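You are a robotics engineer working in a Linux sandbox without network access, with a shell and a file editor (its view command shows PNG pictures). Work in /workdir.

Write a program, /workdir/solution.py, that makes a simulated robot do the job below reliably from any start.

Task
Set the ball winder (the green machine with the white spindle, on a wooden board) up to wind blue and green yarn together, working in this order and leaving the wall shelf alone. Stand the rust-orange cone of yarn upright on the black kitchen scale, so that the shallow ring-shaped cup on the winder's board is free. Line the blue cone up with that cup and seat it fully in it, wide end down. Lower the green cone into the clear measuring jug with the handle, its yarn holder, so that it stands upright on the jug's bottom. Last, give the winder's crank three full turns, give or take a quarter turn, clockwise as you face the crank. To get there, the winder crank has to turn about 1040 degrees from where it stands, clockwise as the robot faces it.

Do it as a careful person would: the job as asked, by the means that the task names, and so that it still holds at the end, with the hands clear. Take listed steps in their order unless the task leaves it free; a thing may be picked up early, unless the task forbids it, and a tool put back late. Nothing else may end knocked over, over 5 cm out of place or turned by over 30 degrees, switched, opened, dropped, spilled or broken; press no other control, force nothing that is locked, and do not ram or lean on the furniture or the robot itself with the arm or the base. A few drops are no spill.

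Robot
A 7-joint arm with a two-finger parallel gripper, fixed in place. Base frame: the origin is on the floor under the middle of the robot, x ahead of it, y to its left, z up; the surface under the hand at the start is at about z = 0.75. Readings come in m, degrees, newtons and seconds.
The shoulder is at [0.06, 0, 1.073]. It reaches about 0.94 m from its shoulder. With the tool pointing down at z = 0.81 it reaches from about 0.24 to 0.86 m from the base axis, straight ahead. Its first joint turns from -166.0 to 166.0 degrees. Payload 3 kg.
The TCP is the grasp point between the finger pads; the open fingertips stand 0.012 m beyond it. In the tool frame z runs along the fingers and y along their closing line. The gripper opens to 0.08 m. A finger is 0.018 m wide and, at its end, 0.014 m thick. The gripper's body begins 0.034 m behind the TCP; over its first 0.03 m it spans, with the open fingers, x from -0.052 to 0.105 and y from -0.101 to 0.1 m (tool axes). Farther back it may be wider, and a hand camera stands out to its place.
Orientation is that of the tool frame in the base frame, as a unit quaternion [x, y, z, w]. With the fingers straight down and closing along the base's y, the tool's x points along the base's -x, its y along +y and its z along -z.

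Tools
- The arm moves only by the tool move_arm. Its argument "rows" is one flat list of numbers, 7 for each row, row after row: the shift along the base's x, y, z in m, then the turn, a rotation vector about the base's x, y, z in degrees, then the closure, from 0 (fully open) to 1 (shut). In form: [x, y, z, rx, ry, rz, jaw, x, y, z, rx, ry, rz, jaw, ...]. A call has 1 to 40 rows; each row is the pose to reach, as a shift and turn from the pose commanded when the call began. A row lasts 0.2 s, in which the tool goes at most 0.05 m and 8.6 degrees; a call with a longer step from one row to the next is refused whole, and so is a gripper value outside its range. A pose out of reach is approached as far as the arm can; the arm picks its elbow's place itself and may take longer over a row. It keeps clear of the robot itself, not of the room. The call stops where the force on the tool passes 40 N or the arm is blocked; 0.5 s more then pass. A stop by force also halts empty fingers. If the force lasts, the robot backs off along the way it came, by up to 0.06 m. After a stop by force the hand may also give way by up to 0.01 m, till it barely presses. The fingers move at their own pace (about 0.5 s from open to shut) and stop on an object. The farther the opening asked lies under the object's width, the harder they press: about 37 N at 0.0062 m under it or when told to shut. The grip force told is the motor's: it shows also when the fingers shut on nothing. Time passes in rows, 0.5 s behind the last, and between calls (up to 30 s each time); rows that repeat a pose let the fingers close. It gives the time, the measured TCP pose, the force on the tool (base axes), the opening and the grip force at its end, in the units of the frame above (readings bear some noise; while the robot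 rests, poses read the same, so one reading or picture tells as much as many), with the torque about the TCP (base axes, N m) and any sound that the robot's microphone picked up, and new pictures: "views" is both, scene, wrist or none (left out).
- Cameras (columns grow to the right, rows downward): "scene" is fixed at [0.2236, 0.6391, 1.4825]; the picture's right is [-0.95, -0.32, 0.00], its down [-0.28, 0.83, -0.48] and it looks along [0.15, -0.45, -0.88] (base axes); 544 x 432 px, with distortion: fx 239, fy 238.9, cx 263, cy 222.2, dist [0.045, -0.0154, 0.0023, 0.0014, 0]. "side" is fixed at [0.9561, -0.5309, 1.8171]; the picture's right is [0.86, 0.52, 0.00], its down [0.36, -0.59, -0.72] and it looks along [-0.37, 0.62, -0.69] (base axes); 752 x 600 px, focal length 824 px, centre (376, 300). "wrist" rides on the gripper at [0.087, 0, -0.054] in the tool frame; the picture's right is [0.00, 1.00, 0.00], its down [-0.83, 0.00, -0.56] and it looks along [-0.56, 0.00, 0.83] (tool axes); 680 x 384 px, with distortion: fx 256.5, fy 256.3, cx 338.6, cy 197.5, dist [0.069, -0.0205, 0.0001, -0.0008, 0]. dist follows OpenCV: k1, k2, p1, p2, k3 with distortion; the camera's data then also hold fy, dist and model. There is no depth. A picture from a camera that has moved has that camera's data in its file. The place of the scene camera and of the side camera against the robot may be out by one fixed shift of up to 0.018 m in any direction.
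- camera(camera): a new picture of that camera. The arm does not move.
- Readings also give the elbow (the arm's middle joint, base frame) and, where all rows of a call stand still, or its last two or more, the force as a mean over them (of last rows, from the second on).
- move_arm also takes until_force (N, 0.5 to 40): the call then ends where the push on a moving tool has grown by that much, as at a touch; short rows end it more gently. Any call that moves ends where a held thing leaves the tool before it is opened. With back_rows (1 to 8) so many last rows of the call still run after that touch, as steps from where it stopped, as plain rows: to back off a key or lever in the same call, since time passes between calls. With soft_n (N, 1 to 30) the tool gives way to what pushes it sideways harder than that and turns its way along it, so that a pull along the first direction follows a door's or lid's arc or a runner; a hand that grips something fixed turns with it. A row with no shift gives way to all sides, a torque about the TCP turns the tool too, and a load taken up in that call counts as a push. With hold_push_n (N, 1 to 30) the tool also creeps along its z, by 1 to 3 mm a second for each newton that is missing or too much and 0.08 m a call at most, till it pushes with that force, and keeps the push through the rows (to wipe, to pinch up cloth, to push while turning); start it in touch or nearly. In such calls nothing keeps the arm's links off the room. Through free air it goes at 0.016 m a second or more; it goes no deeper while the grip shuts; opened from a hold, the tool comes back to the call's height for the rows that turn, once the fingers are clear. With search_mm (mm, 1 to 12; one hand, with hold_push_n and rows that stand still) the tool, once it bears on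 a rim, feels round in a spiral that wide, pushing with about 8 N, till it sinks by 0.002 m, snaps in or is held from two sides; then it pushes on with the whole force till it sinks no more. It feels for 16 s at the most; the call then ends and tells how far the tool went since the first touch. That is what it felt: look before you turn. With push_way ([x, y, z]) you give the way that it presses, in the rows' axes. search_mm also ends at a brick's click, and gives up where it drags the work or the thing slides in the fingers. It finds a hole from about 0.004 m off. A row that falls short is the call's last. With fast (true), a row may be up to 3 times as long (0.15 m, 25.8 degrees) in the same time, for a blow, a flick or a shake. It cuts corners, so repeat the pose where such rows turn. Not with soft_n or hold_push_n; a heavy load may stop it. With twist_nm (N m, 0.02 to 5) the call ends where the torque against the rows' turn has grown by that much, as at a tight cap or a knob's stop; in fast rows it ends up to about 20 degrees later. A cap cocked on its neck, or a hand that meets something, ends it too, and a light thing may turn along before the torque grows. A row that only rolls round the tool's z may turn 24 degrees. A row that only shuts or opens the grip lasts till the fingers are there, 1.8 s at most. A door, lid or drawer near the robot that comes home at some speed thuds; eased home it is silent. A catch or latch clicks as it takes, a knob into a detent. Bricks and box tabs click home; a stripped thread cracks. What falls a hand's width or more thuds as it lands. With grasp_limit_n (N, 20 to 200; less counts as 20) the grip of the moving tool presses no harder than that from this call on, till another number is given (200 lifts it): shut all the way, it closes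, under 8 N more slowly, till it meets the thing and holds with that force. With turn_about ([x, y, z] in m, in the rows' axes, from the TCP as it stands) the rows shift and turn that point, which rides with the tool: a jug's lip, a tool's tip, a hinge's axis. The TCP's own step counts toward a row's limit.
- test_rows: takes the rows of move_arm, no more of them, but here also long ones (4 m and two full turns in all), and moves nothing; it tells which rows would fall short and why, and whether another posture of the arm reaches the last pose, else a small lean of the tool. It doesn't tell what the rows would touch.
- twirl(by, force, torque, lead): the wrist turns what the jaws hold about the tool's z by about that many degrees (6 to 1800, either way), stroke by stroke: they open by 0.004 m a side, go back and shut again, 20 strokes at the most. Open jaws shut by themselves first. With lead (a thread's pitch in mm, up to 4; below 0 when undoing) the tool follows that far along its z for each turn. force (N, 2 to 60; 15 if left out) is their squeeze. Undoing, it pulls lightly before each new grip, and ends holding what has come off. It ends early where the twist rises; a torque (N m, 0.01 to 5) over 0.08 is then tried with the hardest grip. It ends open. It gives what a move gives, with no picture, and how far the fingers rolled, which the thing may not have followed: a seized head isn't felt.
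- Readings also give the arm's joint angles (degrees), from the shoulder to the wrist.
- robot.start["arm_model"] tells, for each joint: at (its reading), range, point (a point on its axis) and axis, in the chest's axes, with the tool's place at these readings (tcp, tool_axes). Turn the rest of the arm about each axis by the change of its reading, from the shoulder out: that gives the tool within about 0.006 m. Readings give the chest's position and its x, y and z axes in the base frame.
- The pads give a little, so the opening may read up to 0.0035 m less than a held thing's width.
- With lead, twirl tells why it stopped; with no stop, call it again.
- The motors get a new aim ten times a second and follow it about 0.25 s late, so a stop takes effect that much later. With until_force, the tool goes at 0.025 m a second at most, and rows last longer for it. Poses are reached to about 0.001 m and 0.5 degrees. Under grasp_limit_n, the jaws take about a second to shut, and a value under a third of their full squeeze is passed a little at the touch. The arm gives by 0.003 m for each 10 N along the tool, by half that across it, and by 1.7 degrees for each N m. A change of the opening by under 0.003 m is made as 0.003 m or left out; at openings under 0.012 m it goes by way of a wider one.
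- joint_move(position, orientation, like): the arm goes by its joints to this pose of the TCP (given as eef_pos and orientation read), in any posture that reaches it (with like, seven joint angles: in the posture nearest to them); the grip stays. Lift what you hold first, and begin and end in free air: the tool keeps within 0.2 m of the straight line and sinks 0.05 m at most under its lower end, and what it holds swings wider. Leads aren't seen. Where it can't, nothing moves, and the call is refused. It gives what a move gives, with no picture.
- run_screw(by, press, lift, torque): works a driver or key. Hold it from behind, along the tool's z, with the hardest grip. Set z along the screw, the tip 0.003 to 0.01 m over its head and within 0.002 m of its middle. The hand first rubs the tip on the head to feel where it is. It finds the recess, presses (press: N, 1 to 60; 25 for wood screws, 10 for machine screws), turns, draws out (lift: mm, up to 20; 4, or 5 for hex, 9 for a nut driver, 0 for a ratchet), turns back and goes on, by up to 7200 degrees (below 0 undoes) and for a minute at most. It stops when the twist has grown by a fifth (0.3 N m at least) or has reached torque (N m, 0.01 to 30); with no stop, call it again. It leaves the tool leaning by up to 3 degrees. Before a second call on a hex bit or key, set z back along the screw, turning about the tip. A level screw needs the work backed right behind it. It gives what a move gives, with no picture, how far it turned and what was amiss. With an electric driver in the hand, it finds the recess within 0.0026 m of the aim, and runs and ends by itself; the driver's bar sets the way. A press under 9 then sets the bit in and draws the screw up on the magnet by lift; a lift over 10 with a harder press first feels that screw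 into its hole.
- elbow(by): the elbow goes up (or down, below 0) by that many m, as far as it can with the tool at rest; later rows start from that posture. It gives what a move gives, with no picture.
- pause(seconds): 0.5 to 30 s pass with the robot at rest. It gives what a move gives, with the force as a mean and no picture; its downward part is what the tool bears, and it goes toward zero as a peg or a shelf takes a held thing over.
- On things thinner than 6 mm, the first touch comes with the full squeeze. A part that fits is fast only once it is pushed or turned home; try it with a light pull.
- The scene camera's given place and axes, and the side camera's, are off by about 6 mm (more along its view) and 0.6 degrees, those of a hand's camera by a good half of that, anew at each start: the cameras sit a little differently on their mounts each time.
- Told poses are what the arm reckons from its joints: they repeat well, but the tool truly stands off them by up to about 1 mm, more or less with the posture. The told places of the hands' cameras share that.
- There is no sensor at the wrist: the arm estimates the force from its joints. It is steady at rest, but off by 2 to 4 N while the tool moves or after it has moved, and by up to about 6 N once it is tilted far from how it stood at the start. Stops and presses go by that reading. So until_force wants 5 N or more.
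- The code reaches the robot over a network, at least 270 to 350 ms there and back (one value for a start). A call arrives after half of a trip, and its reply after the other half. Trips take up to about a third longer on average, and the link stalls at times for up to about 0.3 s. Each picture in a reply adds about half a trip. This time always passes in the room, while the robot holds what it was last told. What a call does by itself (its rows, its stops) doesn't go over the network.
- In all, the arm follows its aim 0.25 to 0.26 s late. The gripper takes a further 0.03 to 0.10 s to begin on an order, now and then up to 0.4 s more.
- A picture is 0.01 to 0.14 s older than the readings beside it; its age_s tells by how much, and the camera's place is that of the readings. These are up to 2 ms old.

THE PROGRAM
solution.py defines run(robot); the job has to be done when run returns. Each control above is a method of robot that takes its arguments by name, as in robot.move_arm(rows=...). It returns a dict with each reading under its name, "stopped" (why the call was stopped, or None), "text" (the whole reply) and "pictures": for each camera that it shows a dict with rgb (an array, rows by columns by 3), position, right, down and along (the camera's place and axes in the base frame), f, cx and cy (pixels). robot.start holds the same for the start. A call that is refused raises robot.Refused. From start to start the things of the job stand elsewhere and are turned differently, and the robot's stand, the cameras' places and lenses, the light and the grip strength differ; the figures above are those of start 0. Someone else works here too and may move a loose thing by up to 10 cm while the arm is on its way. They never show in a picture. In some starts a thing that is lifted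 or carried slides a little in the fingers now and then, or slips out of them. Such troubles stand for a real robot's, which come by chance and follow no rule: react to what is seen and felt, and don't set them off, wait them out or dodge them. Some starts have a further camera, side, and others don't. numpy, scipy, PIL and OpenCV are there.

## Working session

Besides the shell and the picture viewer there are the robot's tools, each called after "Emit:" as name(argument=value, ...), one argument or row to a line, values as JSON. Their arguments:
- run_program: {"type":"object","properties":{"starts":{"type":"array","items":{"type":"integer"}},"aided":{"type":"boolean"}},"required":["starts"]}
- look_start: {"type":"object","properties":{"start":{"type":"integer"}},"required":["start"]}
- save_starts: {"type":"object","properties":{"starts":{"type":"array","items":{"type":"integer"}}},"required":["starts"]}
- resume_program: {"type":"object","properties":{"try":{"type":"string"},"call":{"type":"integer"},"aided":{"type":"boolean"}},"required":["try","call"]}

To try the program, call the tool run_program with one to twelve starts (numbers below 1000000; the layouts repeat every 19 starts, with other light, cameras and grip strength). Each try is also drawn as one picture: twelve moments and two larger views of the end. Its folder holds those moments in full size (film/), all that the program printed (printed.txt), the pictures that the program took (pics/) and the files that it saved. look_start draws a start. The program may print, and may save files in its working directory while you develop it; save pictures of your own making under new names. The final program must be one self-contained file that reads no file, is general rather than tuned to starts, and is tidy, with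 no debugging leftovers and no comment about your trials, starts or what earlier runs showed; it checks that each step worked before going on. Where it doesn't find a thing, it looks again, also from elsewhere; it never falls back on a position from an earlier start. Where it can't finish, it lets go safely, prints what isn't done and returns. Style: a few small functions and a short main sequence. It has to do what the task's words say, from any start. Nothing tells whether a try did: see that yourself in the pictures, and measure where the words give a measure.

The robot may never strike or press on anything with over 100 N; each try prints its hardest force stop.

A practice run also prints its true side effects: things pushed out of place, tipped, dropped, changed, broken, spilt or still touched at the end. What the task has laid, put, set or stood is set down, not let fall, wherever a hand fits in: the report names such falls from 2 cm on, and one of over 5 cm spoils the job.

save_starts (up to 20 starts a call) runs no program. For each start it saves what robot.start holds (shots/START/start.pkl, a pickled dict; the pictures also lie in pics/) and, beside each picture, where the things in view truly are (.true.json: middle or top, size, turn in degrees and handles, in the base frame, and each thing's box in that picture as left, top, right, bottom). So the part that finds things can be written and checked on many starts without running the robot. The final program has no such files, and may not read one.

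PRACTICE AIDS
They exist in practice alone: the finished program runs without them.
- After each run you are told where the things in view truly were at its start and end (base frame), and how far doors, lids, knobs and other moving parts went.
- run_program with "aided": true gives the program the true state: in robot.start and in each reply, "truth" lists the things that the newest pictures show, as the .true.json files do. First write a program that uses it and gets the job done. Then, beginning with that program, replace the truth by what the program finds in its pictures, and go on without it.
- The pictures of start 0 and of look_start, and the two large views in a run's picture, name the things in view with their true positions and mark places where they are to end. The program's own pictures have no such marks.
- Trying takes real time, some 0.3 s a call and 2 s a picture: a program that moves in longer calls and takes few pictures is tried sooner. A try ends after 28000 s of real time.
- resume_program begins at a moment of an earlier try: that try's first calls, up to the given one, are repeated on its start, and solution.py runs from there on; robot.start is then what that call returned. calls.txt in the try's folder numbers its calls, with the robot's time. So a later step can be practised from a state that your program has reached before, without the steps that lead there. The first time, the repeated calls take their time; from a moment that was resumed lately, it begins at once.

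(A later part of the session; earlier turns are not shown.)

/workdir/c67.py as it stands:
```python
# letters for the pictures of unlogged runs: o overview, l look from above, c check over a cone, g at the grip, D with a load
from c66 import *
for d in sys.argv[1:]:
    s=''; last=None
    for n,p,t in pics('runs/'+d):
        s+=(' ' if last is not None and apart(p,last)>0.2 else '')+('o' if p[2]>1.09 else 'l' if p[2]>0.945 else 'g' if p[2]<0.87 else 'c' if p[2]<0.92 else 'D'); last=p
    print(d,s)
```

Emit:
run_program(
  starts=[30031,30032,30033,30034,30035,30036,30037,30038,30039,30040],
)

```text
start 30031: the program ran to its end; ended at 381 s after 172 calls; force stops 0; side effects: none; picture: runs/061_start30031/film.png
truly, at the start (base frame, m): cone of yarn middle [0.428, -0.824, 0.825], turned -135.0 degrees; kitchen scale pan top [0.699, -0.303, 0.768], turned -135.0 degrees; cone of yarn middle [0.068, -0.543, 0.809], turned 131.0 degrees; cone cup of the ball winder top [0.428, -0.824, 0.766], turned -135.0 degrees; cone of yarn middle [0.316, -0.332, 0.809], turned -98.0 degrees; dye jug top [0.47, -0.156, 0.754], turned 2.0 degrees; winder crank middle [0.231, -0.654, 0.83], turned to 40.0 degrees (shut 0.0, open 360.0); counter key middle [0.305, -0.543, 0.807], slid to -0.0 (shut 0.0, open 0.005); number wheel middle [0.318, -0.525, 0.777], turned to -0.0 degrees (shut 0.0, open 360.0); row counter middle [0.318, -0.53, 0.775], turned -135.0 degrees; stirring stick middle [0.468, -0.684, 1.235], turned -135.0 degrees; index card middle [0.484, -0.385, 0.75], turned -135.0 degrees; measuring jug middle [0.485, -0.156, 0.822], turned 2.0 degrees; winder spindle middle [0.322, -0.718, 0.838], turned to 200.0 degrees (shut 0.0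, open 360.0)
truly, at the end (base frame, m): cone of yarn middle [0.694, -0.304, 0.827], turned -154.0 degrees; kitchen scale pan top [0.699, -0.303, 0.768], turned -135.0 degrees; cone of yarn middle [0.426, -0.821, 0.825], turned -126.0 degrees; cone cup of the ball winder top [0.428, -0.824, 0.766], turned -135.0 degrees; cone of yarn middle [0.473, -0.159, 0.813], turned -148.0 degrees; dye jug top [0.472, -0.157, 0.754], turned 2.0 degrees; winder crank middle [0.238, -0.647, 0.836], turned to 1098.2 degrees (shut 0.0, open 360.0); winder spindle middle [0.322, -0.718, 0.838], turned to 5490.8 degrees (shut 0.0, open 360.0); counter key middle [0.305, -0.543, 0.807], slid to -0.0 (shut 0.0, open 0.005); lap loom middle [0.177, -0.898, 0.767], turned -135.0 degrees; row counter middle [0.318, -0.53, 0.775], turned -135.0 degrees; yellow weft row middle [0.186, -0.907, 0.781], slid to 0.06 (shut 0.0, open 0.09); number wheel middle [0.318, -0.525, 0.777], turned to -0.0 degrees (shut 0.0, open 360.0); weaving comb middle [0.438, -0.636, 0.755], turned -135.0 degrees; stirring stick middle [0.468, -0.684, 1.235], turned -135.0 degrees; folded calico middle [-0.075, -0.958, 0.755], its own corners [[-0.055, -0.848, 0.753], [-0.183, -0.974, 0.754], [-0.18, -0.98, 0.759], [-0.054, -0.851, 0.759]], 54% lying open
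truly, parts that move: winder crank turns from 0 (shut) to 360 (open) degrees: 40 at the start, 40 to 1098.2 on the way, 1098.2 at the end; counter key slides from 0 (shut) to 5 (open) mm: -0 at the start, -0 to -0 on the way, -0 at the end; number wheel turns from 0 (shut) to 360 (open) degrees: -0 at the start, -0 to -0 on the way, -0 at the end; winder spindle turns from 0 (shut) to 360 (open) degrees: 200 at the start, 200 to 5490.8 on the way, 5490.8 at the end; kitchen scale tare button slides from 0 (shut) to 2 (open) mm: -0 at the start, -0 to -0 on the way, -0 at the end; mister trigger turns from 0 (shut) to 20 (open) degrees: -0 at the start, -0 to -0 on the way, -0 at the end; yellow weft row slides from 0 (shut) to 90 (open) mm: 60 at the start, 60 to 60 on the way, 60 at the end; carder feed roller turns from 0 (shut) to 360 (open) degrees: 0 at the start, 0 to 0 on the way, 0 at the end
done: rust cone onto the scale
done: blue cone into the cup
done: green cone into the jug
done: three turns of the crank

start 30032: the program ran to its end; ended at 622 s after 303 calls; force stops 1, the hardest at 40 N; side effects: none; picture: runs/061_start30032/film.png
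truly, at the start (base frame, m): cone of yarn middle [0.835, -0.28, 0.825], turned -90.0 degrees; kitchen scale pan top [0.658, 0.28, 0.768], turned -90.0 degrees; cone of yarn middle [0.449, -0.189, 0.809], turned 25.0 degrees; cone cup of the ball winder top [0.835, -0.28, 0.766], turned -90.0 degrees; cone of yarn middle [0.359, -0.037, 0.809], turned -95.0 degrees; dye jug top [0.332, 0.213, 0.754], turned -90.0 degrees; winder crank middle [0.576, -0.299, 0.83], turned to 40.0 degrees (shut 0.0, open 360.0); index card middle [0.565, 0.07, 0.75], turned -90.0 degrees; counter key middle [0.55, -0.168, 0.807], slid to -0.0 (shut 0.0, open 0.005); ink pad middle [0.71, 0.08, 0.758], turned -90.0 degrees; number wheel middle [0.546, -0.146, 0.777], turned to -0.0 degrees (shut 0.0, open 360.0); kitchen scale tare button middle [0.554, 0.225, 0.769], slid to -0.0 (shut 0.0, open 0.002); row counter middle [0.55, -0.15, 0.775], turned -90.0 degrees; stirring stick middle [0.765, -0.153, 1.235], turned -90.0 degrees; measuring jug middle [0.332, 0.198, 0.822], turned -90.0 degrees; rubber stamp middle [0.77, -0.04, 0.789], turned -90.0 degrees
truly, at the end (base frame, m): cone of yarn middle [0.657, 0.28, 0.827], turned -48.0 degrees; kitchen scale pan top [0.658, 0.28, 0.768], turned -90.0 degrees; cone of yarn middle [0.829, -0.277, 0.825], turned 75.0 degrees; cone cup of the ball winder top [0.835, -0.28, 0.766], turned -90.0 degrees; cone of yarn middle [0.332, 0.215, 0.813], turned -116.0 degrees; winder crank middle [0.576, -0.288, 0.836], turned to 1096.2 degrees (shut 0.0, open 360.0); winder spindle middle [0.685, -0.28, 0.838], turned to 5481.0 degrees (shut 0.0, open 360.0); counter key middle [0.55, -0.168, 0.807], slid to -0.0 (shut 0.0, open 0.005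); lap loom middle [0.71, -0.51, 0.767], turned -90.0 degrees; row counter middle [0.55, -0.15, 0.775], turned -90.0 degrees; number wheel middle [0.546, -0.146, 0.777], turned to -0.0 degrees (shut 0.0, open 360.0); yellow weft row middle [0.722, -0.51, 0.781], slid to 0.06 (shut 0.0, open 0.09); weaving comb middle [0.71, -0.14, 0.755], turned -90.0 degrees; stirring stick middle [0.765, -0.153, 1.235], turned -90.0 degrees; rubber stamp middle [0.77, -0.04, 0.789], turned -90.0 degrees; folded calico middle [0.574, -0.73, 0.755], its own corners [[0.51, -0.638, 0.753], [0.509, -0.818, 0.754], [0.515, -0.82, 0.759], [0.514, -0.64, 0.759]], 54% lying open
truly, parts that move: winder crank turns from 0 (shut) to 360 (open) degrees: 40 at the start, 40 to 1096.2 on the way, 1096.2 at the end; counter key slides from 0 (shut) to 5 (open) mm: -0 at the start, -0 to -0 on the way, -0 at the end; number wheel turns from 0 (shut) to 360 (open) degrees: -0 at the start, -0 to -0 on the way, -0 at the end; kitchen scale tare button slides from 0 (shut) to 2 (open) mm: -0 at the start, -0 to -0 on the way, -0 at the end; mister trigger turns from 0 (shut) to 20 (open) degrees: -0 at the start, -0 to -0 on the way, -0 at the end; winder spindle turns from 0 (shut) to 360 (open) degrees: 200 at the start, 200 to 5481 on the way, 5481 at the end; button box lid turns from 0 (shut) to 100 (open) degrees: -0 at the start, -0 to -0 on the way, -0 at the end; carder feed roller turns from 0 (shut) to 360 (open) degrees: 0 at the start, 0 to 0 on the way, 0 at the end
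done: rust cone onto the scale
the blue cone slipped out of the fingers
the blue cone slipped out of the fingers
done: blue cone into the cup
the green cone slipped out of the fingers
the green cone slipped out of the fingers
the green cone slipped out of the fingers
done: green cone into the jug
done: three turns of the crank

start 30033: the program ran to its end; ended at 417 s after 181 calls; force stops 0; side effects: none; picture: runs/061_start30033/film.png
truly, at the start (base frame, m): cone of yarn middle [0.885, -0.33, 0.825], turned -90.0 degrees; kitchen scale pan top [0.708, 0.23, 0.768], turned -90.0 degrees; cone of yarn middle [0.386, -0.231, 0.809], turned 76.0 degrees; cone cup of the ball winder top [0.885, -0.33, 0.766], turned -90.0 degrees; cone of yarn middle [0.468, -0.004, 0.809], turned -42.0 degrees; dye jug top [0.42, 0.136, 0.754], turned 169.0 degrees; winder crank middle [0.626, -0.349, 0.83], turned to 40.0 degrees (shut 0.0, open 360.0); stirring stick middle [0.815, -0.203, 1.235], turned -90.0 degrees; counter key middle [0.6, -0.218, 0.807], slid to -0.0 (shut 0.0, open 0.005); number wheel middle [0.596, -0.196, 0.777], turned to -0.0 degrees (shut 0.0, open 360.0); row counter middle [0.6, -0.2, 0.775], turned -90.0 degrees; winder spindle middle [0.735, -0.33, 0.838], turned to 200.0 degrees (shut 0.0, open 360.0); wooden button box middle [0.92, -0.17, 1.25], turned -90.0 degrees; button box lid middle [0.919, -0.17, 1.273], turned to -0.0 degrees (shut 0.0, open 100.0); tape measure middle [0.89, -0.35, 1.263], turned -90.0 degrees; index card middle [0.615, 0.02, 0.75], turned -90.0 degrees
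truly, at the end (base frame, m): cone of yarn middle [0.704, 0.233, 0.827], turned -109.0 degrees; kitchen scale pan top [0.708, 0.23, 0.768], turned -90.0 degrees; cone of yarn middle [0.885, -0.329, 0.825], turned 170.0 degrees; cone cup of the ball winder top [0.885, -0.33, 0.766], turned -90.0 degrees; cone of yarn middle [0.419, 0.135, 0.813], turned -172.0 degrees; winder crank middle [0.626, -0.338, 0.836], turned to 1094.8 degrees (shut 0.0, open 360.0); winder spindle middle [0.735, -0.33, 0.838], turned to 5474.2 degrees (shut 0.0, open 360.0); counter key middle [0.6, -0.218, 0.807], slid to -0.0 (shut 0.0, open 0.005); lap loom middle [0.76, -0.56, 0.767], turned -90.0 degrees; row counter middle [0.6, -0.2, 0.775], turned -90.0 degrees; number wheel middle [0.596, -0.196, 0.777], turned to -0.0 degrees (shut 0.0, open 360.0); yellow weft row middle [0.772, -0.56, 0.781], slid to 0.06 (shut 0.0, open 0.09); weaving comb middle [0.76, -0.19, 0.755], turned -90.0 degrees; stirring stick middle [0.815, -0.203, 1.235], turned -90.0 degrees; folded calico middle [0.624, -0.78, 0.755], its own corners [[0.561, -0.688, 0.753], [0.559, -0.868, 0.754], [0.565, -0.87, 0.759], [0.564, -0.69, 0.759]], 54% lying open; rubber stamp middle [0.82, -0.09, 0.789], turned -90.0 degrees
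truly, parts that move: winder crank turns from 0 (shut) to 360 (open) degrees: 40 at the start, 40 to 1094.8 on the way, 1094.8 at the end; counter key slides from 0 (shut) to 5 (open) mm: -0 at the start, -0 to -0 on the way, -0 at the end; number wheel turns from 0 (shut) to 360 (open) degrees: -0 at the start, -0 to -0 on the way, -0 at the end; winder spindle turns from 0 (shut) to 360 (open) degrees: 200 at the start, 200 to 5474.2 on the way, 5474.2 at the end; button box lid turns from 0 (shut) to 100 (open) degrees: -0 at the start, -0 to -0 on the way, -0 at the end; kitchen scale tare button slides from 0 (shut) to 2 (open) mm: -0 at the start, -0 to -0 on the way, -0 at the end; mister trigger turns from 0 (shut) to 20 (open) degrees: -0 at the start, -0 to -0 on the way, -0 at the end; yellow weft row slides from 0 (shut) to 90 (open) mm: 60 at the start, 60 to 60 on the way, 60 at the end
done: rust cone onto the scale
done: blue cone into the cup
done: green cone into the jug
done: three turns of the crank

start 30034: the program ran to its end; ended at 388 s after 178 calls; force stops 0; side effects: none; picture: runs/061_start30034/film.png
truly, at the start (base frame, m): cone of yarn middle [0.357, -0.824, 0.825], turned -135.0 degrees; kitchen scale pan top [0.628, -0.303, 0.768], turned -135.0 degrees; cone of yarn middle [0.063, -0.48, 0.809], turned 119.0 degrees; cone cup of the ball winder top [0.357, -0.824, 0.766], turned -135.0 degrees; cone of yarn middle [0.214, -0.266, 0.809], turned -163.0 degrees; dye jug top [0.362, -0.083, 0.754], turned -137.0 degrees; winder crank middle [0.161, -0.654, 0.83], turned to 40.0 degrees (shut 0.0, open 360.0); measuring jug middle [0.351, -0.093, 0.822], turned -137.0 degrees; index card middle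 [0.414, -0.385, 0.75], turned -135.0 degrees; kitchen scale tare button middle [0.516, -0.268, 0.769], slid to -0.0 (shut 0.0, open 0.002); counter key middle [0.235, -0.543, 0.807], slid to -0.0 (shut 0.0, open 0.005); number wheel middle [0.248, -0.524, 0.777], turned to -0.0 degrees (shut 0.0, open 360.0); row counter middle [0.248, -0.53, 0.775], turned -135.0 degrees; stirring stick middle [0.398, -0.684, 1.235], turned -135.0 degrees; ink pad middle [0.523, -0.481, 0.758], turned -135.0 degrees; glass storage jar middle [0.601, -0.601, 1.312], turned -135.0 degrees
truly, at the end (base frame, m): cone of yarn middle [0.627, -0.302, 0.827], turned -103.0 degrees; kitchen scale pan top [0.628, -0.303, 0.768], turned -135.0 degrees; cone of yarn middle [0.356, -0.823, 0.825], turned 169.0 degrees; cone cup of the ball winder top [0.357, -0.824, 0.766], turned -135.0 degrees; cone of yarn middle [0.363, -0.084, 0.813], turned -127.0 degrees; winder crank middle [0.167, -0.647, 0.836], turned to 1098.9 degrees (shut 0.0, open 360.0); winder spindle middle [0.251, -0.718, 0.838], turned to 5494.6 degrees (shut 0.0, open 360.0); counter key middle [0.235, -0.543, 0.807], slid to -0.0 (shut 0.0, open 0.005); lap loom middle [0.106, -0.898, 0.767], turned -135.0 degrees; row counter middle [0.248, -0.53, 0.775], turned -135.0 degrees; number wheel middle [0.248, -0.524, 0.777], turned to -0.0 degrees (shut 0.0, open 360.0); yellow weft row middle [0.115, -0.907, 0.781], slid to 0.06 (shut 0.0, open 0.09); weaving comb middle [0.368, -0.636, 0.755], turned -135.0 degrees; stirring stick middle [0.398, -0.684, 1.235], turned -135.0 degrees; folded calico middle [-0.145, -0.958, 0.755], its own corners [[-0.125, -0.848, 0.753], [-0.254, -0.974, 0.754], [-0.251, -0.98, 0.759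], [-0.125, -0.851, 0.759]], 54% lying open; rubber stamp middle [0.481, -0.608, 0.789], turned -135.0 degrees
truly, parts that move: winder crank turns from 0 (shut) to 360 (open) degrees: 40 at the start, 40 to 1098.9 on the way, 1098.9 at the end; kitchen scale tare button slides from 0 (shut) to 2 (open) mm: -0 at the start, -0 to -0 on the way, -0 at the end; counter key slides from 0 (shut) to 5 (open) mm: -0 at the start, -0 to -0 on the way, -0 at the end; number wheel turns from 0 (shut) to 360 (open) degrees: -0 at the start, -0 to -0 on the way, -0 at the end; mister trigger turns from 0 (shut) to 20 (open) degrees: -0 at the start, -0 to -0 on the way, -0 at the end; winder spindle turns from 0 (shut) to 360 (open) degrees: 200 at the start, 200 to 5494.6 on the way, 5494.6 at the end; button box lid turns from 0 (shut) to 100 (open) degrees: -0 at the start, -0 to -0 on the way, -0 at the end; carder drum crank turns from 0 (shut) to 360 (open) degrees: 0 at the start, 0 to 0 on the way, 0 at the end
done: rust cone onto the scale
done: blue cone into the cup
done: green cone into the jug
done: three turns of the crank

start 30035: the program ran to its end; ended at 443 s after 195 calls; force stops 0; side effects: none; picture: runs/061_start30035/film.png
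truly, at the start (base frame, m): cone of yarn middle [0.859, 0.393, 0.825], turned -45.0 degrees; kitchen scale pan top [0.338, 0.663, 0.768], turned -45.0 degrees; cone of yarn middle [0.645, 0.128, 0.809], turned 31.0 degrees; cone cup of the ball winder top [0.859, 0.393, 0.766], turned -45.0 degrees; cone of yarn middle [0.369, 0.265, 0.809], turned -146.0 degrees; dye jug top [0.187, 0.39, 0.754], turned -8.0 degrees; winder crank middle [0.689, 0.196, 0.83], turned to 40.0 degrees (shut 0.0, open 360.0); measuring jug middle [0.201, 0.388, 0.822], turned -8.0 degrees; kitchen scale tare button middle [0.303, 0.551, 0.769], slid to -0.0 (shut 0.0, open 0.002); index card middle [0.421, 0.449, 0.75], turned -45.0 degrees; sponge middle [0.021, 0.502, 0.766]; kitchen scale middle [0.325, 0.651, 0.759], turned -45.0 degrees; counter key middle [0.578, 0.27, 0.807], slid to -0.0 (shut 0.0, open 0.005); number wheel middle [0.56, 0.283, 0.777], turned to -0.0 degrees (shut 0.0, open 360.0); ink pad middle [0.516, 0.559, 0.758], turned -45.0 degrees; row counter middle [0.566, 0.283, 0.775], turned -45.0 degrees
truly, at the end (base frame, m): cone of yarn middle [0.338, 0.662, 0.827], turned -64.0 degrees; kitchen scale pan top [0.338, 0.663, 0.768], turned -45.0 degrees; cone of yarn middle [0.859, 0.393, 0.825], turned -35.0 degrees; cone cup of the ball winder top [0.859, 0.393, 0.766], turned -45.0 degrees; cone of yarn middle [0.185, 0.392, 0.813], turned -135.0 degrees; dye jug top [0.186, 0.391, 0.754], turned -8.0 degrees; winder crank middle [0.682, 0.204, 0.836], turned to 1096.9 degrees (shut 0.0, open 360.0); winder spindle middle [0.753, 0.287, 0.838], turned to 5484.6 degrees (shut 0.0, open 360.0); counter key middle [0.578, 0.27, 0.807], slid to -0.0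 (shut 0.0, open 0.005); lap loom middle [0.933, 0.142, 0.767], turned -45.0 degrees; row counter middle [0.566, 0.283, 0.775], turned -45.0 degrees; number wheel middle [0.56, 0.283, 0.777], turned to -0.0 degrees (shut 0.0, open 360.0); yellow weft row middle [0.942, 0.151, 0.781], slid to 0.06 (shut 0.0, open 0.09); weaving comb middle [0.672, 0.403, 0.755], turned -45.0 degrees; stirring stick middle [0.719, 0.433, 1.235], turned -45.0 degrees; rubber stamp middle [0.643, 0.516, 0.789], turned -45.0 degrees
truly, parts that move: winder crank turns from 0 (shut) to 360 (open) degrees: 40 at the start, 40 to 1096.9 on the way, 1096.9 at the end; kitchen scale tare button slides from 0 (shut) to 2 (open) mm: -0 at the start, -0 to -0 on the way, -0 at the end; counter key slides from 0 (shut) to 5 (open) mm: -0 at the start, -0 to -0 on the way, -0 at the end; number wheel turns from 0 (shut) to 360 (open) degrees: -0 at the start, -0 to -0 on the way, -0 at the end; mister trigger turns from 0 (shut) to 20 (open) degrees: -0 at the start, -0 to -0 on the way, -0 at the end; winder spindle turns from 0 (shut) to 360 (open) degrees: 200 at the start, 200 to 5484.6 on the way, 5484.6 at the end; carder feed roller turns from 0 (shut) to 360 (open) degrees: 0 at the start, 0 to 0 on the way, 0 at the end; yellow weft row slides from 0 (shut) to 90 (open) mm: 60 at the start, 60 to 60 on the way, 60 at the end
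done: rust cone onto the scale
the blue cone slipped out of the fingers
done: blue cone into the cup
done: green cone into the jug
done: three turns of the crank

start 30036: the program ran to its end; ended at 393 s after 178 calls; force stops 0; side effects: none; picture: runs/061_start30036/film.png
truly, at the start (base frame, m): cone of yarn middle [0.835, -0.38, 0.825], turned -90.0 degrees; kitchen scale pan top [0.658, 0.18, 0.768], turned -90.0 degrees; cone of yarn middle [0.345, -0.429, 0.809], turned 161.0 degrees; cone cup of the ball winder top [0.835, -0.38, 0.766], turned -90.0 degrees; cone of yarn middle [0.436, -0.309, 0.809], turned 141.0 degrees; dye jug top [0.325, 0.127, 0.754], turned 11.0 degrees; winder crank middle [0.576, -0.399, 0.83], turned to 40.0 degrees (shut 0.0, open 360.0); counter key middle [0.55, -0.268, 0.807], slid to -0.0 (shut 0.0, open 0.005); number wheel middle [0.546, -0.246, 0.777], turned to -0.0 degrees (shut 0.0, open 360.0); row counter middle [0.55, -0.25, 0.775], turned -90.0 degrees; stirring stick middle [0.765, -0.253, 1.235], turned -90.0 degrees
truly, at the end (base frame, m): cone of yarn middle [0.653, 0.183, 0.827], turned -67.0 degrees; kitchen scale pan top [0.658, 0.18, 0.768], turned -90.0 degrees; cone of yarn middle [0.832, -0.378, 0.825], turned -138.0 degrees; cone cup of the ball winder top [0.835, -0.38, 0.766], turned -90.0 degrees; cone of yarn middle [0.323, 0.128, 0.813], turned 126.0 degrees; dye jug top [0.325, 0.127, 0.754], turned 11.0 degrees; winder crank middle [0.576, -0.388, 0.836], turned to 1095.7 degrees (shut 0.0, open 360.0); winder spindle middle [0.685, -0.38, 0.838], turned to 5478.6 degrees (shut 0.0, open 360.0); counter key middle [0.55, -0.268, 0.807], slid to -0.0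 (shut 0.0, open 0.005); lap loom middle [0.71, -0.61, 0.767], turned -90.0 degrees; row counter middle [0.55, -0.25, 0.775], turned -90.0 degrees; number wheel middle [0.546, -0.246, 0.777], turned to -0.0 degrees (shut 0.0, open 360.0); yellow weft row middle [0.722, -0.61, 0.781], slid to 0.06 (shut 0.0, open 0.09); weaving comb middle [0.71, -0.24, 0.755], turned -90.0 degrees; stirring stick middle [0.765, -0.253, 1.235], turned -90.0 degrees; rubber stamp middle [0.77, -0.14, 0.789], turned -90.0 degrees
truly, parts that move: winder crank turns from 0 (shut) to 360 (open) degrees: 40 at the start, 40 to 1095.7 on the way, 1095.7 at the end; counter key slides from 0 (shut) to 5 (open) mm: -0 at the start, -0 to -0 on the way, -0 at the end; number wheel turns from 0 (shut) to 360 (open) degrees: -0 at the start, -0 to -0 on the way, -0 at the end; kitchen scale tare button slides from 0 (shut) to 2 (open) mm: -0 at the start, -0 to -0 on the way, -0 at the end; mister trigger turns from 0 (shut) to 20 (open) degrees: -0 at the start, -0 to -0 on the way, -0 at the end; winder spindle turns from 0 (shut) to 360 (open) degrees: 200 at the start, 200 to 5478.6 on the way, 5478.6 at the end; button box lid turns from 0 (shut) to 100 (open) degrees: -0 at the start, -0 to -0 on the way, -0 at the end; yellow weft row slides from 0 (shut) to 90 (open) mm: 60 at the start, 60 to 60 on the way, 60 at the end
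done: rust cone onto the scale
done: blue cone into the cup
done: green cone into the jug
done: three turns of the crank

start 30037: the program ran to its end; ended at 381 s after 168 calls; force stops 0; side effects: none; picture: runs/061_start30037/film.png
truly, at the start (base frame, m): cone of yarn middle [0.718, 0.605, 0.825], turned -45.0 degrees; kitchen scale pan top [0.197, 0.875, 0.768], turned -45.0 degrees; cone of yarn middle [0.218, 0.39, 0.809], turned 8.0 degrees; cone cup of the ball winder top [0.718, 0.605, 0.766], turned -45.0 degrees; cone of yarn middle [0.292, 0.518, 0.809], turned -88.0 degrees; dye jug top [0.089, 0.539, 0.754], turned 34.0 degrees; winder crank middle [0.548, 0.408, 0.83], turned to 40.0 degrees (shut 0.0, open 360.0); measuring jug middle [0.101, 0.547, 0.822], turned 34.0 degrees
truly, at the end (base frame, m): cone of yarn middle [0.197, 0.876, 0.827], turned -26.0 degrees; kitchen scale pan top [0.197, 0.875, 0.768], turned -45.0 degrees; cone of yarn middle [0.717, 0.602, 0.825], turned -147.0 degrees; cone cup of the ball winder top [0.718, 0.605, 0.766], turned -45.0 degrees; cone of yarn middle [0.091, 0.54, 0.813], turned -77.0 degrees; dye jug top [0.089, 0.539, 0.754], turned 34.0 degrees; winder crank middle [0.541, 0.415, 0.836], turned to 1097.3 degrees (shut 0.0, open 360.0); winder spindle middle [0.612, 0.499, 0.838], turned to 5486.5 degrees (shut 0.0, open 360.0); counter key middle [0.437, 0.482, 0.807], slid to -0.0 (shut 0.0, open 0.005); lap loom middle [0.792, 0.354, 0.767], turned -45.0 degrees; row counter middle [0.424, 0.495, 0.775], turned -45.0 degrees; number wheel middle [0.418, 0.495, 0.777], turned to -0.0 degrees (shut 0.0, open 360.0); yellow weft row middle [0.801, 0.362, 0.781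], slid to 0.06 (shut 0.0, open 0.09); weaving comb middle [0.53, 0.615, 0.755], turned -45.0 degrees; stirring stick middle [0.578, 0.645, 1.235], turned -45.0 degrees; folded calico middle [0.852, 0.102, 0.755], its own corners [[0.741, 0.122, 0.753], [0.868, -0.006, 0.754], [0.874, -0.003, 0.759], [0.745, 0.123, 0.759]], 54% lying open
truly, parts that move: winder crank turns from 0 (shut) to 360 (open) degrees: 40 at the start, 40 to 1097.3 on the way, 1097.3 at the end; kitchen scale tare button slides from 0 (shut) to 2 (open) mm: -0 at the start, -0 to -0 on the way, -0 at the end; counter key slides from 0 (shut) to 5 (open) mm: -0 at the start, -0 to -0 on the way, -0 at the end; number wheel turns from 0 (shut) to 360 (open) degrees: -0 at the start, -0 to -0 on the way, -0 at the end; winder spindle turns from 0 (shut) to 360 (open) degrees: 200 at the start, 200 to 5486.5 on the way, 5486.5 at the end; yellow weft row slides from 0 (shut) to 90 (open) mm: 60 at the start, 60 to 60 on the way, 60 at the end; carder feed roller turns from 0 (shut) to 360 (open) degrees: 0 at the start, 0 to 0 on the way, 0 at the end
done: rust cone onto the scale
done: blue cone into the cup
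done: green cone into the jug
done: three turns of the crank

start 30038: the program ran to its end; ended at 421 s after 185 calls; force stops 0; side effects: none; picture: runs/061_start30038/film.png
truly, at the start (base frame, m): cone of yarn middle [0.788, 0.463, 0.825], turned -45.0 degrees; kitchen scale pan top [0.267, 0.734, 0.768], turned -45.0 degrees; cone of yarn middle [0.542, 0.245, 0.809], turned 74.0 degrees; cone cup of the ball winder top [0.788, 0.463, 0.766], turned -45.0 degrees; cone of yarn middle [0.401, 0.391, 0.809], turned -154.0 degrees; winder crank middle [0.618, 0.267, 0.83], turned to 40.0 degrees (shut 0.0, open 360.0)
truly, at the end (base frame, m): cone of yarn middle [0.269, 0.731, 0.827], turned -63.0 degrees; kitchen scale pan top [0.267, 0.734, 0.768], turned -45.0 degrees; cone of yarn middle [0.788, 0.464, 0.825], turned -101.0 degrees; cone cup of the ball winder top [0.788, 0.463, 0.766], turned -45.0 degrees; cone of yarn middle [0.225, 0.357, 0.813], turned 53.0 degrees; winder crank middle [0.612, 0.274, 0.836], turned to 1098.3 degrees (shut 0.0, open 360.0); winder spindle middle [0.682, 0.357, 0.838], turned to 5491.6 degrees (shut 0.0, open 360.0); counter key middle [0.508, 0.341, 0.807], slid to -0.0 (shut 0.0, open 0.005); lap loom middle [0.863, 0.212, 0.767], turned -45.0 degrees; row counter middle [0.495, 0.354, 0.775], turned -45.0 degrees; number wheel middle [0.489, 0.354, 0.777], turned to -0.0 degrees (shut 0.0, open 360.0); yellow weft row middle [0.871, 0.221, 0.781], slid to 0.06 (shut 0.0, open 0.09); stirring stick middle [0.649, 0.504, 1.235], turned -45.0 degrees; weaving comb middle [0.601, 0.474, 0.755], turned -45.0 degrees; tape measure middle [0.806, 0.453, 1.263], turned -45.0 degrees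; rubber stamp middle [0.573, 0.587, 0.789], turned -45.0 degrees
truly, parts that move: winder crank turns from 0 (shut) to 360 (open) degrees: 40 at the start, 40 to 1098.3 on the way, 1098.3 at the end; counter key slides from 0 (shut) to 5 (open) mm: -0 at the start, -0 to -0 on the way, -0 at the end; kitchen scale tare button slides from 0 (shut) to 2 (open) mm: -0 at the start, -0 to -0 on the way, -0 at the end; number wheel turns from 0 (shut) to 360 (open) degrees: -0 at the start, -0 to -0 on the way, -0 at the end; winder spindle turns from 0 (shut) to 360 (open) degrees: 200 at the start, 200 to 5491.6 on the way, 5491.6 at the end; button box lid turns from 0 (shut) to 100 (open) degrees: -0 at the start, -0 to -0 on the way, -0 at the end; carder drum crank turns from 0 (shut) to 360 (open) degrees: 0 at the start, 0 to 0 on the way, 0 at the end; carder feed roller turns from 0 (shut) to 360 (open) degrees: 0 at the start, 0 to 0 on the way, 0 at the end
done: rust cone onto the scale
done: blue cone into the cup
done: green cone into the jug
done: three turns of the crank

start 30039: the program ran to its end; ended at 444 s after 198 calls; force stops 0; side effects: none; picture: runs/061_start30039/film.png
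truly, at the start (base frame, m): cone of yarn middle [0.859, 0.393, 0.825], turned -45.0 degrees; kitchen scale pan top [0.338, 0.663, 0.768], turned -45.0 degrees; cone of yarn middle [0.441, 0.088, 0.809], turned -84.0 degrees; cone cup of the ball winder top [0.859, 0.393, 0.766], turned -45.0 degrees; cone of yarn middle [0.314, 0.161, 0.809], turned 14.0 degrees; winder crank middle [0.689, 0.196, 0.83], turned to 40.0 degrees (shut 0.0, open 360.0); measuring jug middle [0.204, 0.455, 0.822], turned 119.0 degrees; index card middle [0.421, 0.449, 0.75], turned -45.0 degrees; stirring stick middle [0.719, 0.433, 1.235], turned -45.0 degrees; kitchen scale tare button middle [0.303, 0.551, 0.769], slid to -0.0 (shut 0.0, open 0.002); counter key middle [0.578, 0.27, 0.807], slid to -0.0 (shut 0.0, open 0.005); glass storage jar middle [0.636, 0.637, 1.312], turned -45.0 degrees; number wheel middle [0.56, 0.283, 0.777], turned to -0.0 degrees (shut 0.0, open 360.0); cone of yarn middle [0.543, 0.727, 1.289], turned -45.0 degrees; row counter middle [0.566, 0.283, 0.775], turned -45.0 degrees; ink pad middle [0.516, 0.559, 0.758], turned -45.0 degrees
truly, at the end (base frame, m): cone of yarn middle [0.339, 0.663, 0.827], turned -63.0 degrees; kitchen scale pan top [0.338, 0.663, 0.768], turned -45.0 degrees; cone of yarn middle [0.858, 0.395, 0.825], turned 62.0 degrees; cone cup of the ball winder top [0.859, 0.393, 0.766], turned -45.0 degrees; cone of yarn middle [0.211, 0.441, 0.813], turned -18.0 degrees; winder crank middle [0.681, 0.204, 0.836], turned to 1095.4 degrees (shut 0.0, open 360.0); winder spindle middle [0.753, 0.287, 0.838], turned to 5476.9 degrees (shut 0.0, open 360.0); counter key middle [0.578, 0.27, 0.807], slid to -0.0 (shut 0.0,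 open 0.005); lap loom middle [0.933, 0.142, 0.767], turned -45.0 degrees; row counter middle [0.566, 0.283, 0.775], turned -45.0 degrees; number wheel middle [0.56, 0.283, 0.777], turned to -0.0 degrees (shut 0.0, open 360.0); yellow weft row middle [0.942, 0.151, 0.781], slid to 0.06 (shut 0.0, open 0.09); weaving comb middle [0.672, 0.403, 0.755], turned -45.0 degrees; stirring stick middle [0.719, 0.433, 1.235], turned -45.0 degrees; rubber stamp middle [0.643, 0.516, 0.789], turned -45.0 degrees; folded calico middle [0.993, -0.11, 0.755], its own corners [[0.883, -0.09, 0.753], [1.009, -0.218, 0.754], [1.015, -0.215, 0.759], [0.887, -0.089, 0.759]], 54% lying open
truly, parts that move: winder crank turns from 0 (shut) to 360 (open) degrees: 40 at the start, 40 to 1095.4 on the way, 1095.4 at the end; kitchen scale tare button slides from 0 (shut) to 2 (open) mm: -0 at the start, -0 to -0 on the way, -0 at the end; counter key slides from 0 (shut) to 5 (open) mm: -0 at the start, -0 to -0 on the way, -0 at the end; number wheel turns from 0 (shut) to 360 (open) degrees: -0 at the start, -0 to -0 on the way, -0 at the end; mister trigger turns from 0 (shut) to 20 (open) degrees: -0 at the start, -0 to -0 on the way, -0 at the end; winder spindle turns from 0 (shut) to 360 (open) degrees: 200 at the start, 200 to 5476.9 on the way, 5476.9 at the end; button box lid turns from 0 (shut) to 100 (open) degrees: -0 at the start, -0 to -0 on the way, -0 at the end; carder drum crank turns from 0 (shut) to 360 (open) degrees: 0 at the start, 0 to 0 on the way, 0 at the end
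done: rust cone onto the scale
the blue cone slipped out of the fingers
done: blue cone into the cup
done: green cone into the jug
done: three turns of the crank

start 30040: the program ran to its end; ended at 405 s after 190 calls; force stops 0; side effects: none; picture: runs/061_start30040/film.png
truly, at the start (base frame, m): cone of yarn middle [0.357, -0.824, 0.825], turned -135.0 degrees; kitchen scale pan top [0.628, -0.303, 0.768], turned -135.0 degrees; cone of yarn middle [0.091, -0.494, 0.809], turned -35.0 degrees; cone cup of the ball winder top [0.357, -0.824, 0.766], turned -135.0 degrees; cone of yarn middle [0.114, -0.285, 0.809], turned 128.0 degrees; dye jug top [0.365, -0.12, 0.754], turned 91.0 degrees; winder crank middle [0.161, -0.654, 0.83], turned to 40.0 degrees (shut 0.0, open 360.0); counter key middle [0.235, -0.543, 0.807], slid to -0.0 (shut 0.0, open 0.005); number wheel middle [0.248, -0.525, 0.777], turned to -0.0 degrees (shut 0.0, open 360.0); row counter middle [0.247, -0.53, 0.775], turned -135.0 degrees; stirring stick middle [0.398, -0.684, 1.235], turned -135.0 degrees; winder spindle middle [0.251, -0.718, 0.838], turned to 200.0 degrees (shut 0.0, open 360.0); index card middle [0.414, -0.385, 0.75], turned -135.0 degrees
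truly, at the end (base frame, m): cone of yarn middle [0.628, -0.302, 0.827], turned -103.0 degrees; kitchen scale pan top [0.628, -0.303, 0.768], turned -135.0 degrees; cone of yarn middle [0.358, -0.823, 0.825], turned 11.0 degrees; cone cup of the ball winder top [0.357, -0.824, 0.766], turned -135.0 degrees; cone of yarn middle [0.365, -0.123, 0.813], turned 136.0 degrees; dye jug top [0.365, -0.121, 0.754], turned 91.0 degrees; winder crank middle [0.168, -0.646, 0.836], turned to 1096.4 degrees (shut 0.0, open 360.0); winder spindle middle [0.251, -0.718, 0.838], turned to 5482.0 degrees (shut 0.0, open 360.0); counter key middle [0.235, -0.543, 0.807], slid to -0.0 (shut 0.0, open 0.005); lap loom middle [0.106, -0.898, 0.767], turned -135.0 degrees; row counter middle [0.247, -0.53, 0.775], turned -135.0 degrees; number wheel middle [0.248, -0.525, 0.777], turned to -0.0 degrees (shut 0.0, open 360.0); yellow weft row middle [0.115, -0.907, 0.781], slid to 0.06 (shut 0.0, open 0.09); weaving comb middle [0.368, -0.636, 0.755], turned -135.0 degrees; stirring stick middle [0.398, -0.684, 1.235], turned -135.0 degrees; folded calico middle [-0.146, -0.958, 0.755], its own corners [[-0.125, -0.848, 0.753], [-0.254, -0.974, 0.754], [-0.251, -0.98, 0.759], [-0.125, -0.851, 0.759]], 54% lying open
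truly, parts that move: winder crank turns from 0 (shut) to 360 (open) degrees: 40 at the start, 40 to 1096.4 on the way, 1096.4 at the end; counter key slides from 0 (shut) to 5 (open) mm: -0 at the start, -0 to -0 on the way, -0 at the end; number wheel turns from 0 (shut) to 360 (open) degrees: -0 at the start, -0 to -0 on the way, -0 at the end; winder spindle turns from 0 (shut) to 360 (open) degrees: 200 at the start, 200 to 5482 on the way, 5482 at the end; kitchen scale tare button slides from 0 (shut) to 2 (open) mm: -0 at the start, -0 to -0 on the way, -0 at the end; button box lid turns from 0 (shut) to 100 (open) degrees: -0 at the start, -0 to -0 on the way, -0 at the end; carder feed roller turns from 0 (shut) to 360 (open) degrees: 0 at the start, 0 to 0 on the way, 0 at the end; yellow weft row slides from 0 (shut) to 90 (open) mm: 60 at the start, 60 to 60 on the way, 60 at the end
done: rust cone onto the scale
done: blue cone into the cup
done: green cone into the jug
done: three turns of the crank
```

View /workdir/runs/061_start30032/film.png

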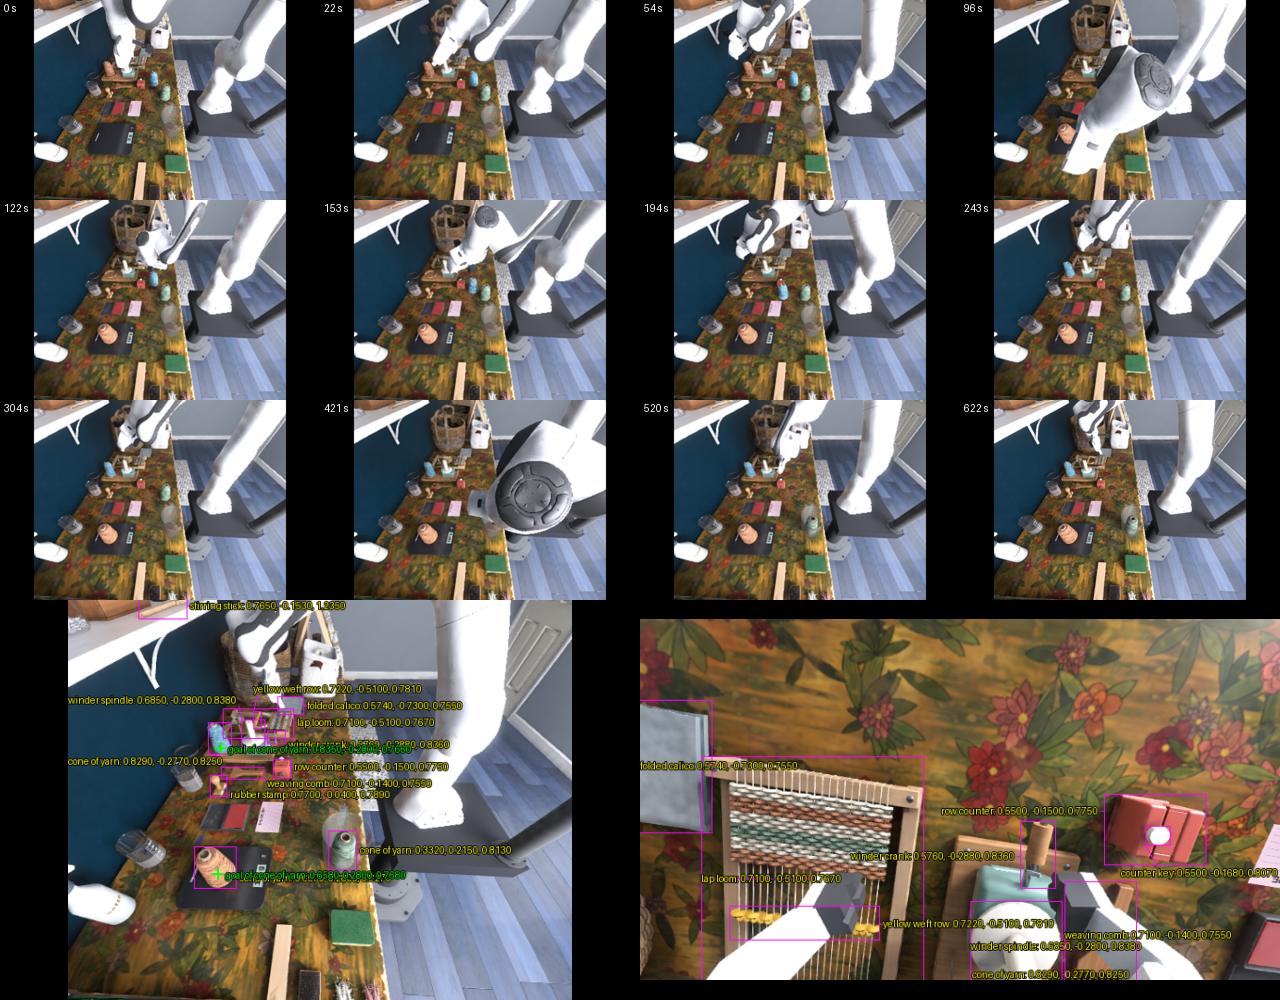

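```bash
cd /workdir && ls runs/061_start30032 && cut -c1-200 runs/061_start30032/calls.txt | sed -n 60,240p | cut -c1-130 | head -190
```

```text
calls.txt
film
film.png
pics
printed.txt
solution.py
60 122.2 s move_arm
61 122.5 s camera
62 125.1 s move_arm
63 125.4 s camera
64 127.8 s move_arm
65 129.6 s move_arm
66 133.4 s move_arm
67 136.1 s move_arm
68 138.3 s joint_move
69 140.5 s joint_move
70 143.3 s move_arm
71 145.3 s move_arm
72 145.6 s camera
73 148.8 s move_arm
74 151.8 s joint_move
75 153.4 s move_arm
76 153.7 s camera
77 156.0 s move_arm
78 156.2 s camera
79 159.5 s move_arm
80 159.8 s camera
81 162.0 s move_arm
82 162.3 s camera
83 164.9 s move_arm
84 167.5 s joint_move
85 169.4 s move_arm
86 169.7 s camera
87 172.3 s move_arm
88 172.6 s camera
89 175.0 s move_arm
90 176.8 s move_arm
91 181.1 s move_arm
92 183.9 s move_arm
93 186.4 s joint_move
94 188.9 s joint_move
95 191.7 s move_arm
96 193.9 s move_arm
97 194.2 s camera
98 197.4 s move_arm
99 200.4 s joint_move
100 202.0 s move_arm
101 202.3 s camera
102 204.6 s move_arm
103 204.8 s camera
104 208.4 s move_arm
105 208.7 s camera
106 211.2 s move_arm
107 211.5 s camera
108 213.9 s move_arm
109 215.7 s move_arm
110 221.0 s move_arm
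111 221.2 s camera
112 224.7 s move_arm
113 226.5 s move_arm
114 229.9 s move_arm
115 233.2 s move_arm
116 236.2 s joint_move
117 239.1 s move_arm
118 239.4 s camera
119 242.8 s move_arm
120 243.8 s joint_move
121 246.6 s move_arm
122 246.8 s camera
123 250.1 s move_arm
124 251.6 s joint_move
125 253.8 s move_arm
126 254.1 s camera
127 257.3 s move_arm
128 259.4 s joint_move
129 261.6 s joint_move
130 264.6 s move_arm
131 266.9 s move_arm
132 269.1 s move_arm
133 270.9 s move_arm
134 275.0 s move_arm
135 275.3 s camera
136 278.5 s move_arm
137 280.3 s move_arm
138 283.7 s move_arm
139 287.0 s move_arm
140 290.1 s joint_move
141 292.9 s move_arm
142 293.1 s camera
143 296.4 s move_arm
144 297.9 s joint_move
145 300.7 s move_arm
146 301.0 s camera
147 304.5 s move_arm
148 306.4 s joint_move
149 308.6 s move_arm
150 308.9 s camera
151 312.1 s move_arm
152 315.4 s joint_move
153 317.1 s move_arm
154 317.4 s camera
155 319.3 s move_arm
156 321.7 s joint_move
157 324.1 s joint_move
158 325.7 s move_arm
159 326.0 s camera
160 328.4 s move_arm
161 328.7 s camera
162 331.2 s move_arm
163 333.6 s joint_move
164 335.6 s move_arm
165 335.8 s camera
166 338.4 s move_arm
167 338.7 s camera
168 341.1 s move_arm
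169 342.9 s move_arm
170 345.8 s move_arm
171 348.2 s move_arm
172 350.2 s joint_move
173 351.8 s move_arm
174 353.8 s move_arm
175 354.1 s camera
176 357.0 s move_arm
177 357.3 s camera
178 359.7 s move_arm
179 360.0 s camera
180 363.4 s move_arm
181 363.7 s camera
182 366.1 s move_arm
183 366.4 s camera
184 370.0 s move_arm
185 370.3 s camera
186 372.9 s move_arm
187 373.2 s camera
188 375.6 s move_arm
189 377.7 s move_arm
190 381.4 s move_arm
191 384.4 s move_arm
192 386.4 s move_arm
193 386.7 s camera
194 389.4 s move_arm
195 389.7 s camera
196 392.1 s move_arm
197 392.4 s camera
198 395.6 s move_arm
199 395.9 s camera
200 398.3 s move_arm
201 398.6 s camera
202 401.1 s move_arm
203 403.6 s joint_move
204 405.6 s move_arm
205 405.9 s camera
206 408.4 s move_arm
207 408.7 s camera
208 411.1 s move_arm
209 412.9 s move_arm
210 416.3 s move_arm
211 419.1 s move_arm
212 421.1 s move_arm
213 421.4 s camera
214 424.1 s move_arm
215 424.4 s camera
216 426.8 s move_arm
217 427.1 s camera
218 430.7 s move_arm
219 431.0 s camera
220 433.6 s move_arm
221 433.9 s camera
222 436.2 s move_arm
223 438.0 s move_arm
224 444.0 s move_arm
225 444.3 s camera
226 453.0 s move_arm
227 454.8 s move_arm
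228 458.2 s move_arm
229 460.6 s move_arm
230 462.4 s move_arm
231 462.7 s camera
232 464.6 s move_arm
233 464.9 s camera
234 467.3 s move_arm
235 467.6 s camera
236 470.1 s move_arm
237 473.2 s joint_move
238 475.0 s move_arm
239 475.3 s camera
240 477.8 s move_arm
```

```bash
cd /workdir && ls runs/061_start30032/pics | grep png | tr '\n' ' '; python3 c67.py 061_start30032; cat runs/061_start30032/printed.txt
```

```text
000_scene.png 000_side.png 000_wrist.png 002_wrist.png 005_wrist.png 007_wrist.png 009_wrist.png 012_wrist.png 016_wrist.png 019_wrist.png 021_wrist.png 025_wrist.png 030_wrist.png 036_wrist.png 041_wrist.png 044_wrist.png 049_wrist.png 056_wrist.png 058_wrist.png 060_wrist.png 066_wrist.png 071_wrist.png 074_wrist.png 079_wrist.png 081_wrist.png 092_wrist.png 098_wrist.png 100_wrist.png 102_wrist.png 105_wrist.png 109_wrist.png 112_wrist.png 123_wrist.png 127_wrist.png 130_wrist.png 132_wrist.png 134_wrist.png 139_wrist.png 147_wrist.png 152_wrist.png 156_wrist.png 167_wrist.png 175_wrist.png 179_wrist.png 184_wrist.png 188_wrist.png 194_wrist.png 196_wrist.png 200_wrist.png 202_wrist.png 211_wrist.png 214_wrist.png 216_wrist.png 218_wrist.png 220_wrist.png 222_wrist.png 224_wrist.png 231_wrist.png 233_wrist.png 235_wrist.png 237_wrist.png 240_wrist.png 244_wrist.png 246_wrist.png 253_wrist.png 255_wrist.png 257_wrist.png 259_wrist.png 261_wrist.png 266_wrist.png 272_wrist.png 274_wrist.png 276_wrist.png 281_wrist.png 283_wrist.png 348_wrist.png 350_wrist.png 061_start30032 l llcc clll l llcc l llllcc l llcc clllclll l llcc l llllcc lllllcclllccllll llll
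done: rust cone onto the scale
the blue cone slipped out of the fingers
the blue cone slipped out of the fingers
done: blue cone into the cup
the green cone slipped out of the fingers
the green cone slipped out of the fingers
the green cone slipped out of the fingers
done: green cone into the jug
done: three turns of the crank
```

```bash
cd /workdir && cat > c68.py <<'E'
import sys, cv2, numpy as np, os
d=sys.argv[1]; names=sys.argv[2:]
ims=[]
for n in names:
    im=cv2.imread(f'runs/{d}/pics/{int(n):03d}_wrist.png')
    cv2.putText(im,n,(5,25),0,0.9,(255,255,255),2); ims.append(im)
while len(ims)%3: ims.append(np.zeros_like(ims[0]))
cv2.imwrite('v/a.png',np.vstack([np.hstack(ims[i:i+3]) for i in range(0,len(ims),3)]))
E
python3 c68.py 061_start30032 132 134 139 147 152 156 167 175 179 184 188 194; cat runs/061_start30032/pics/139_wrist.json | head -c 600
```

```text
{"position": [0.85, -0.3213, 0.9954], "right": [-0.9394, -0.3429, 0.0049], "down": [-0.3427, 0.9392, 0.0218], "along": [-0.0121, 0.0188, -0.9997], "f": 256.5, "cx": 338.6, "cy": 197.5, "fy": 256.3, "dist": [0.069, -0.0205, 0.0001, -0.0008, 0], "model": "radial", "age_s": 0.036}
```

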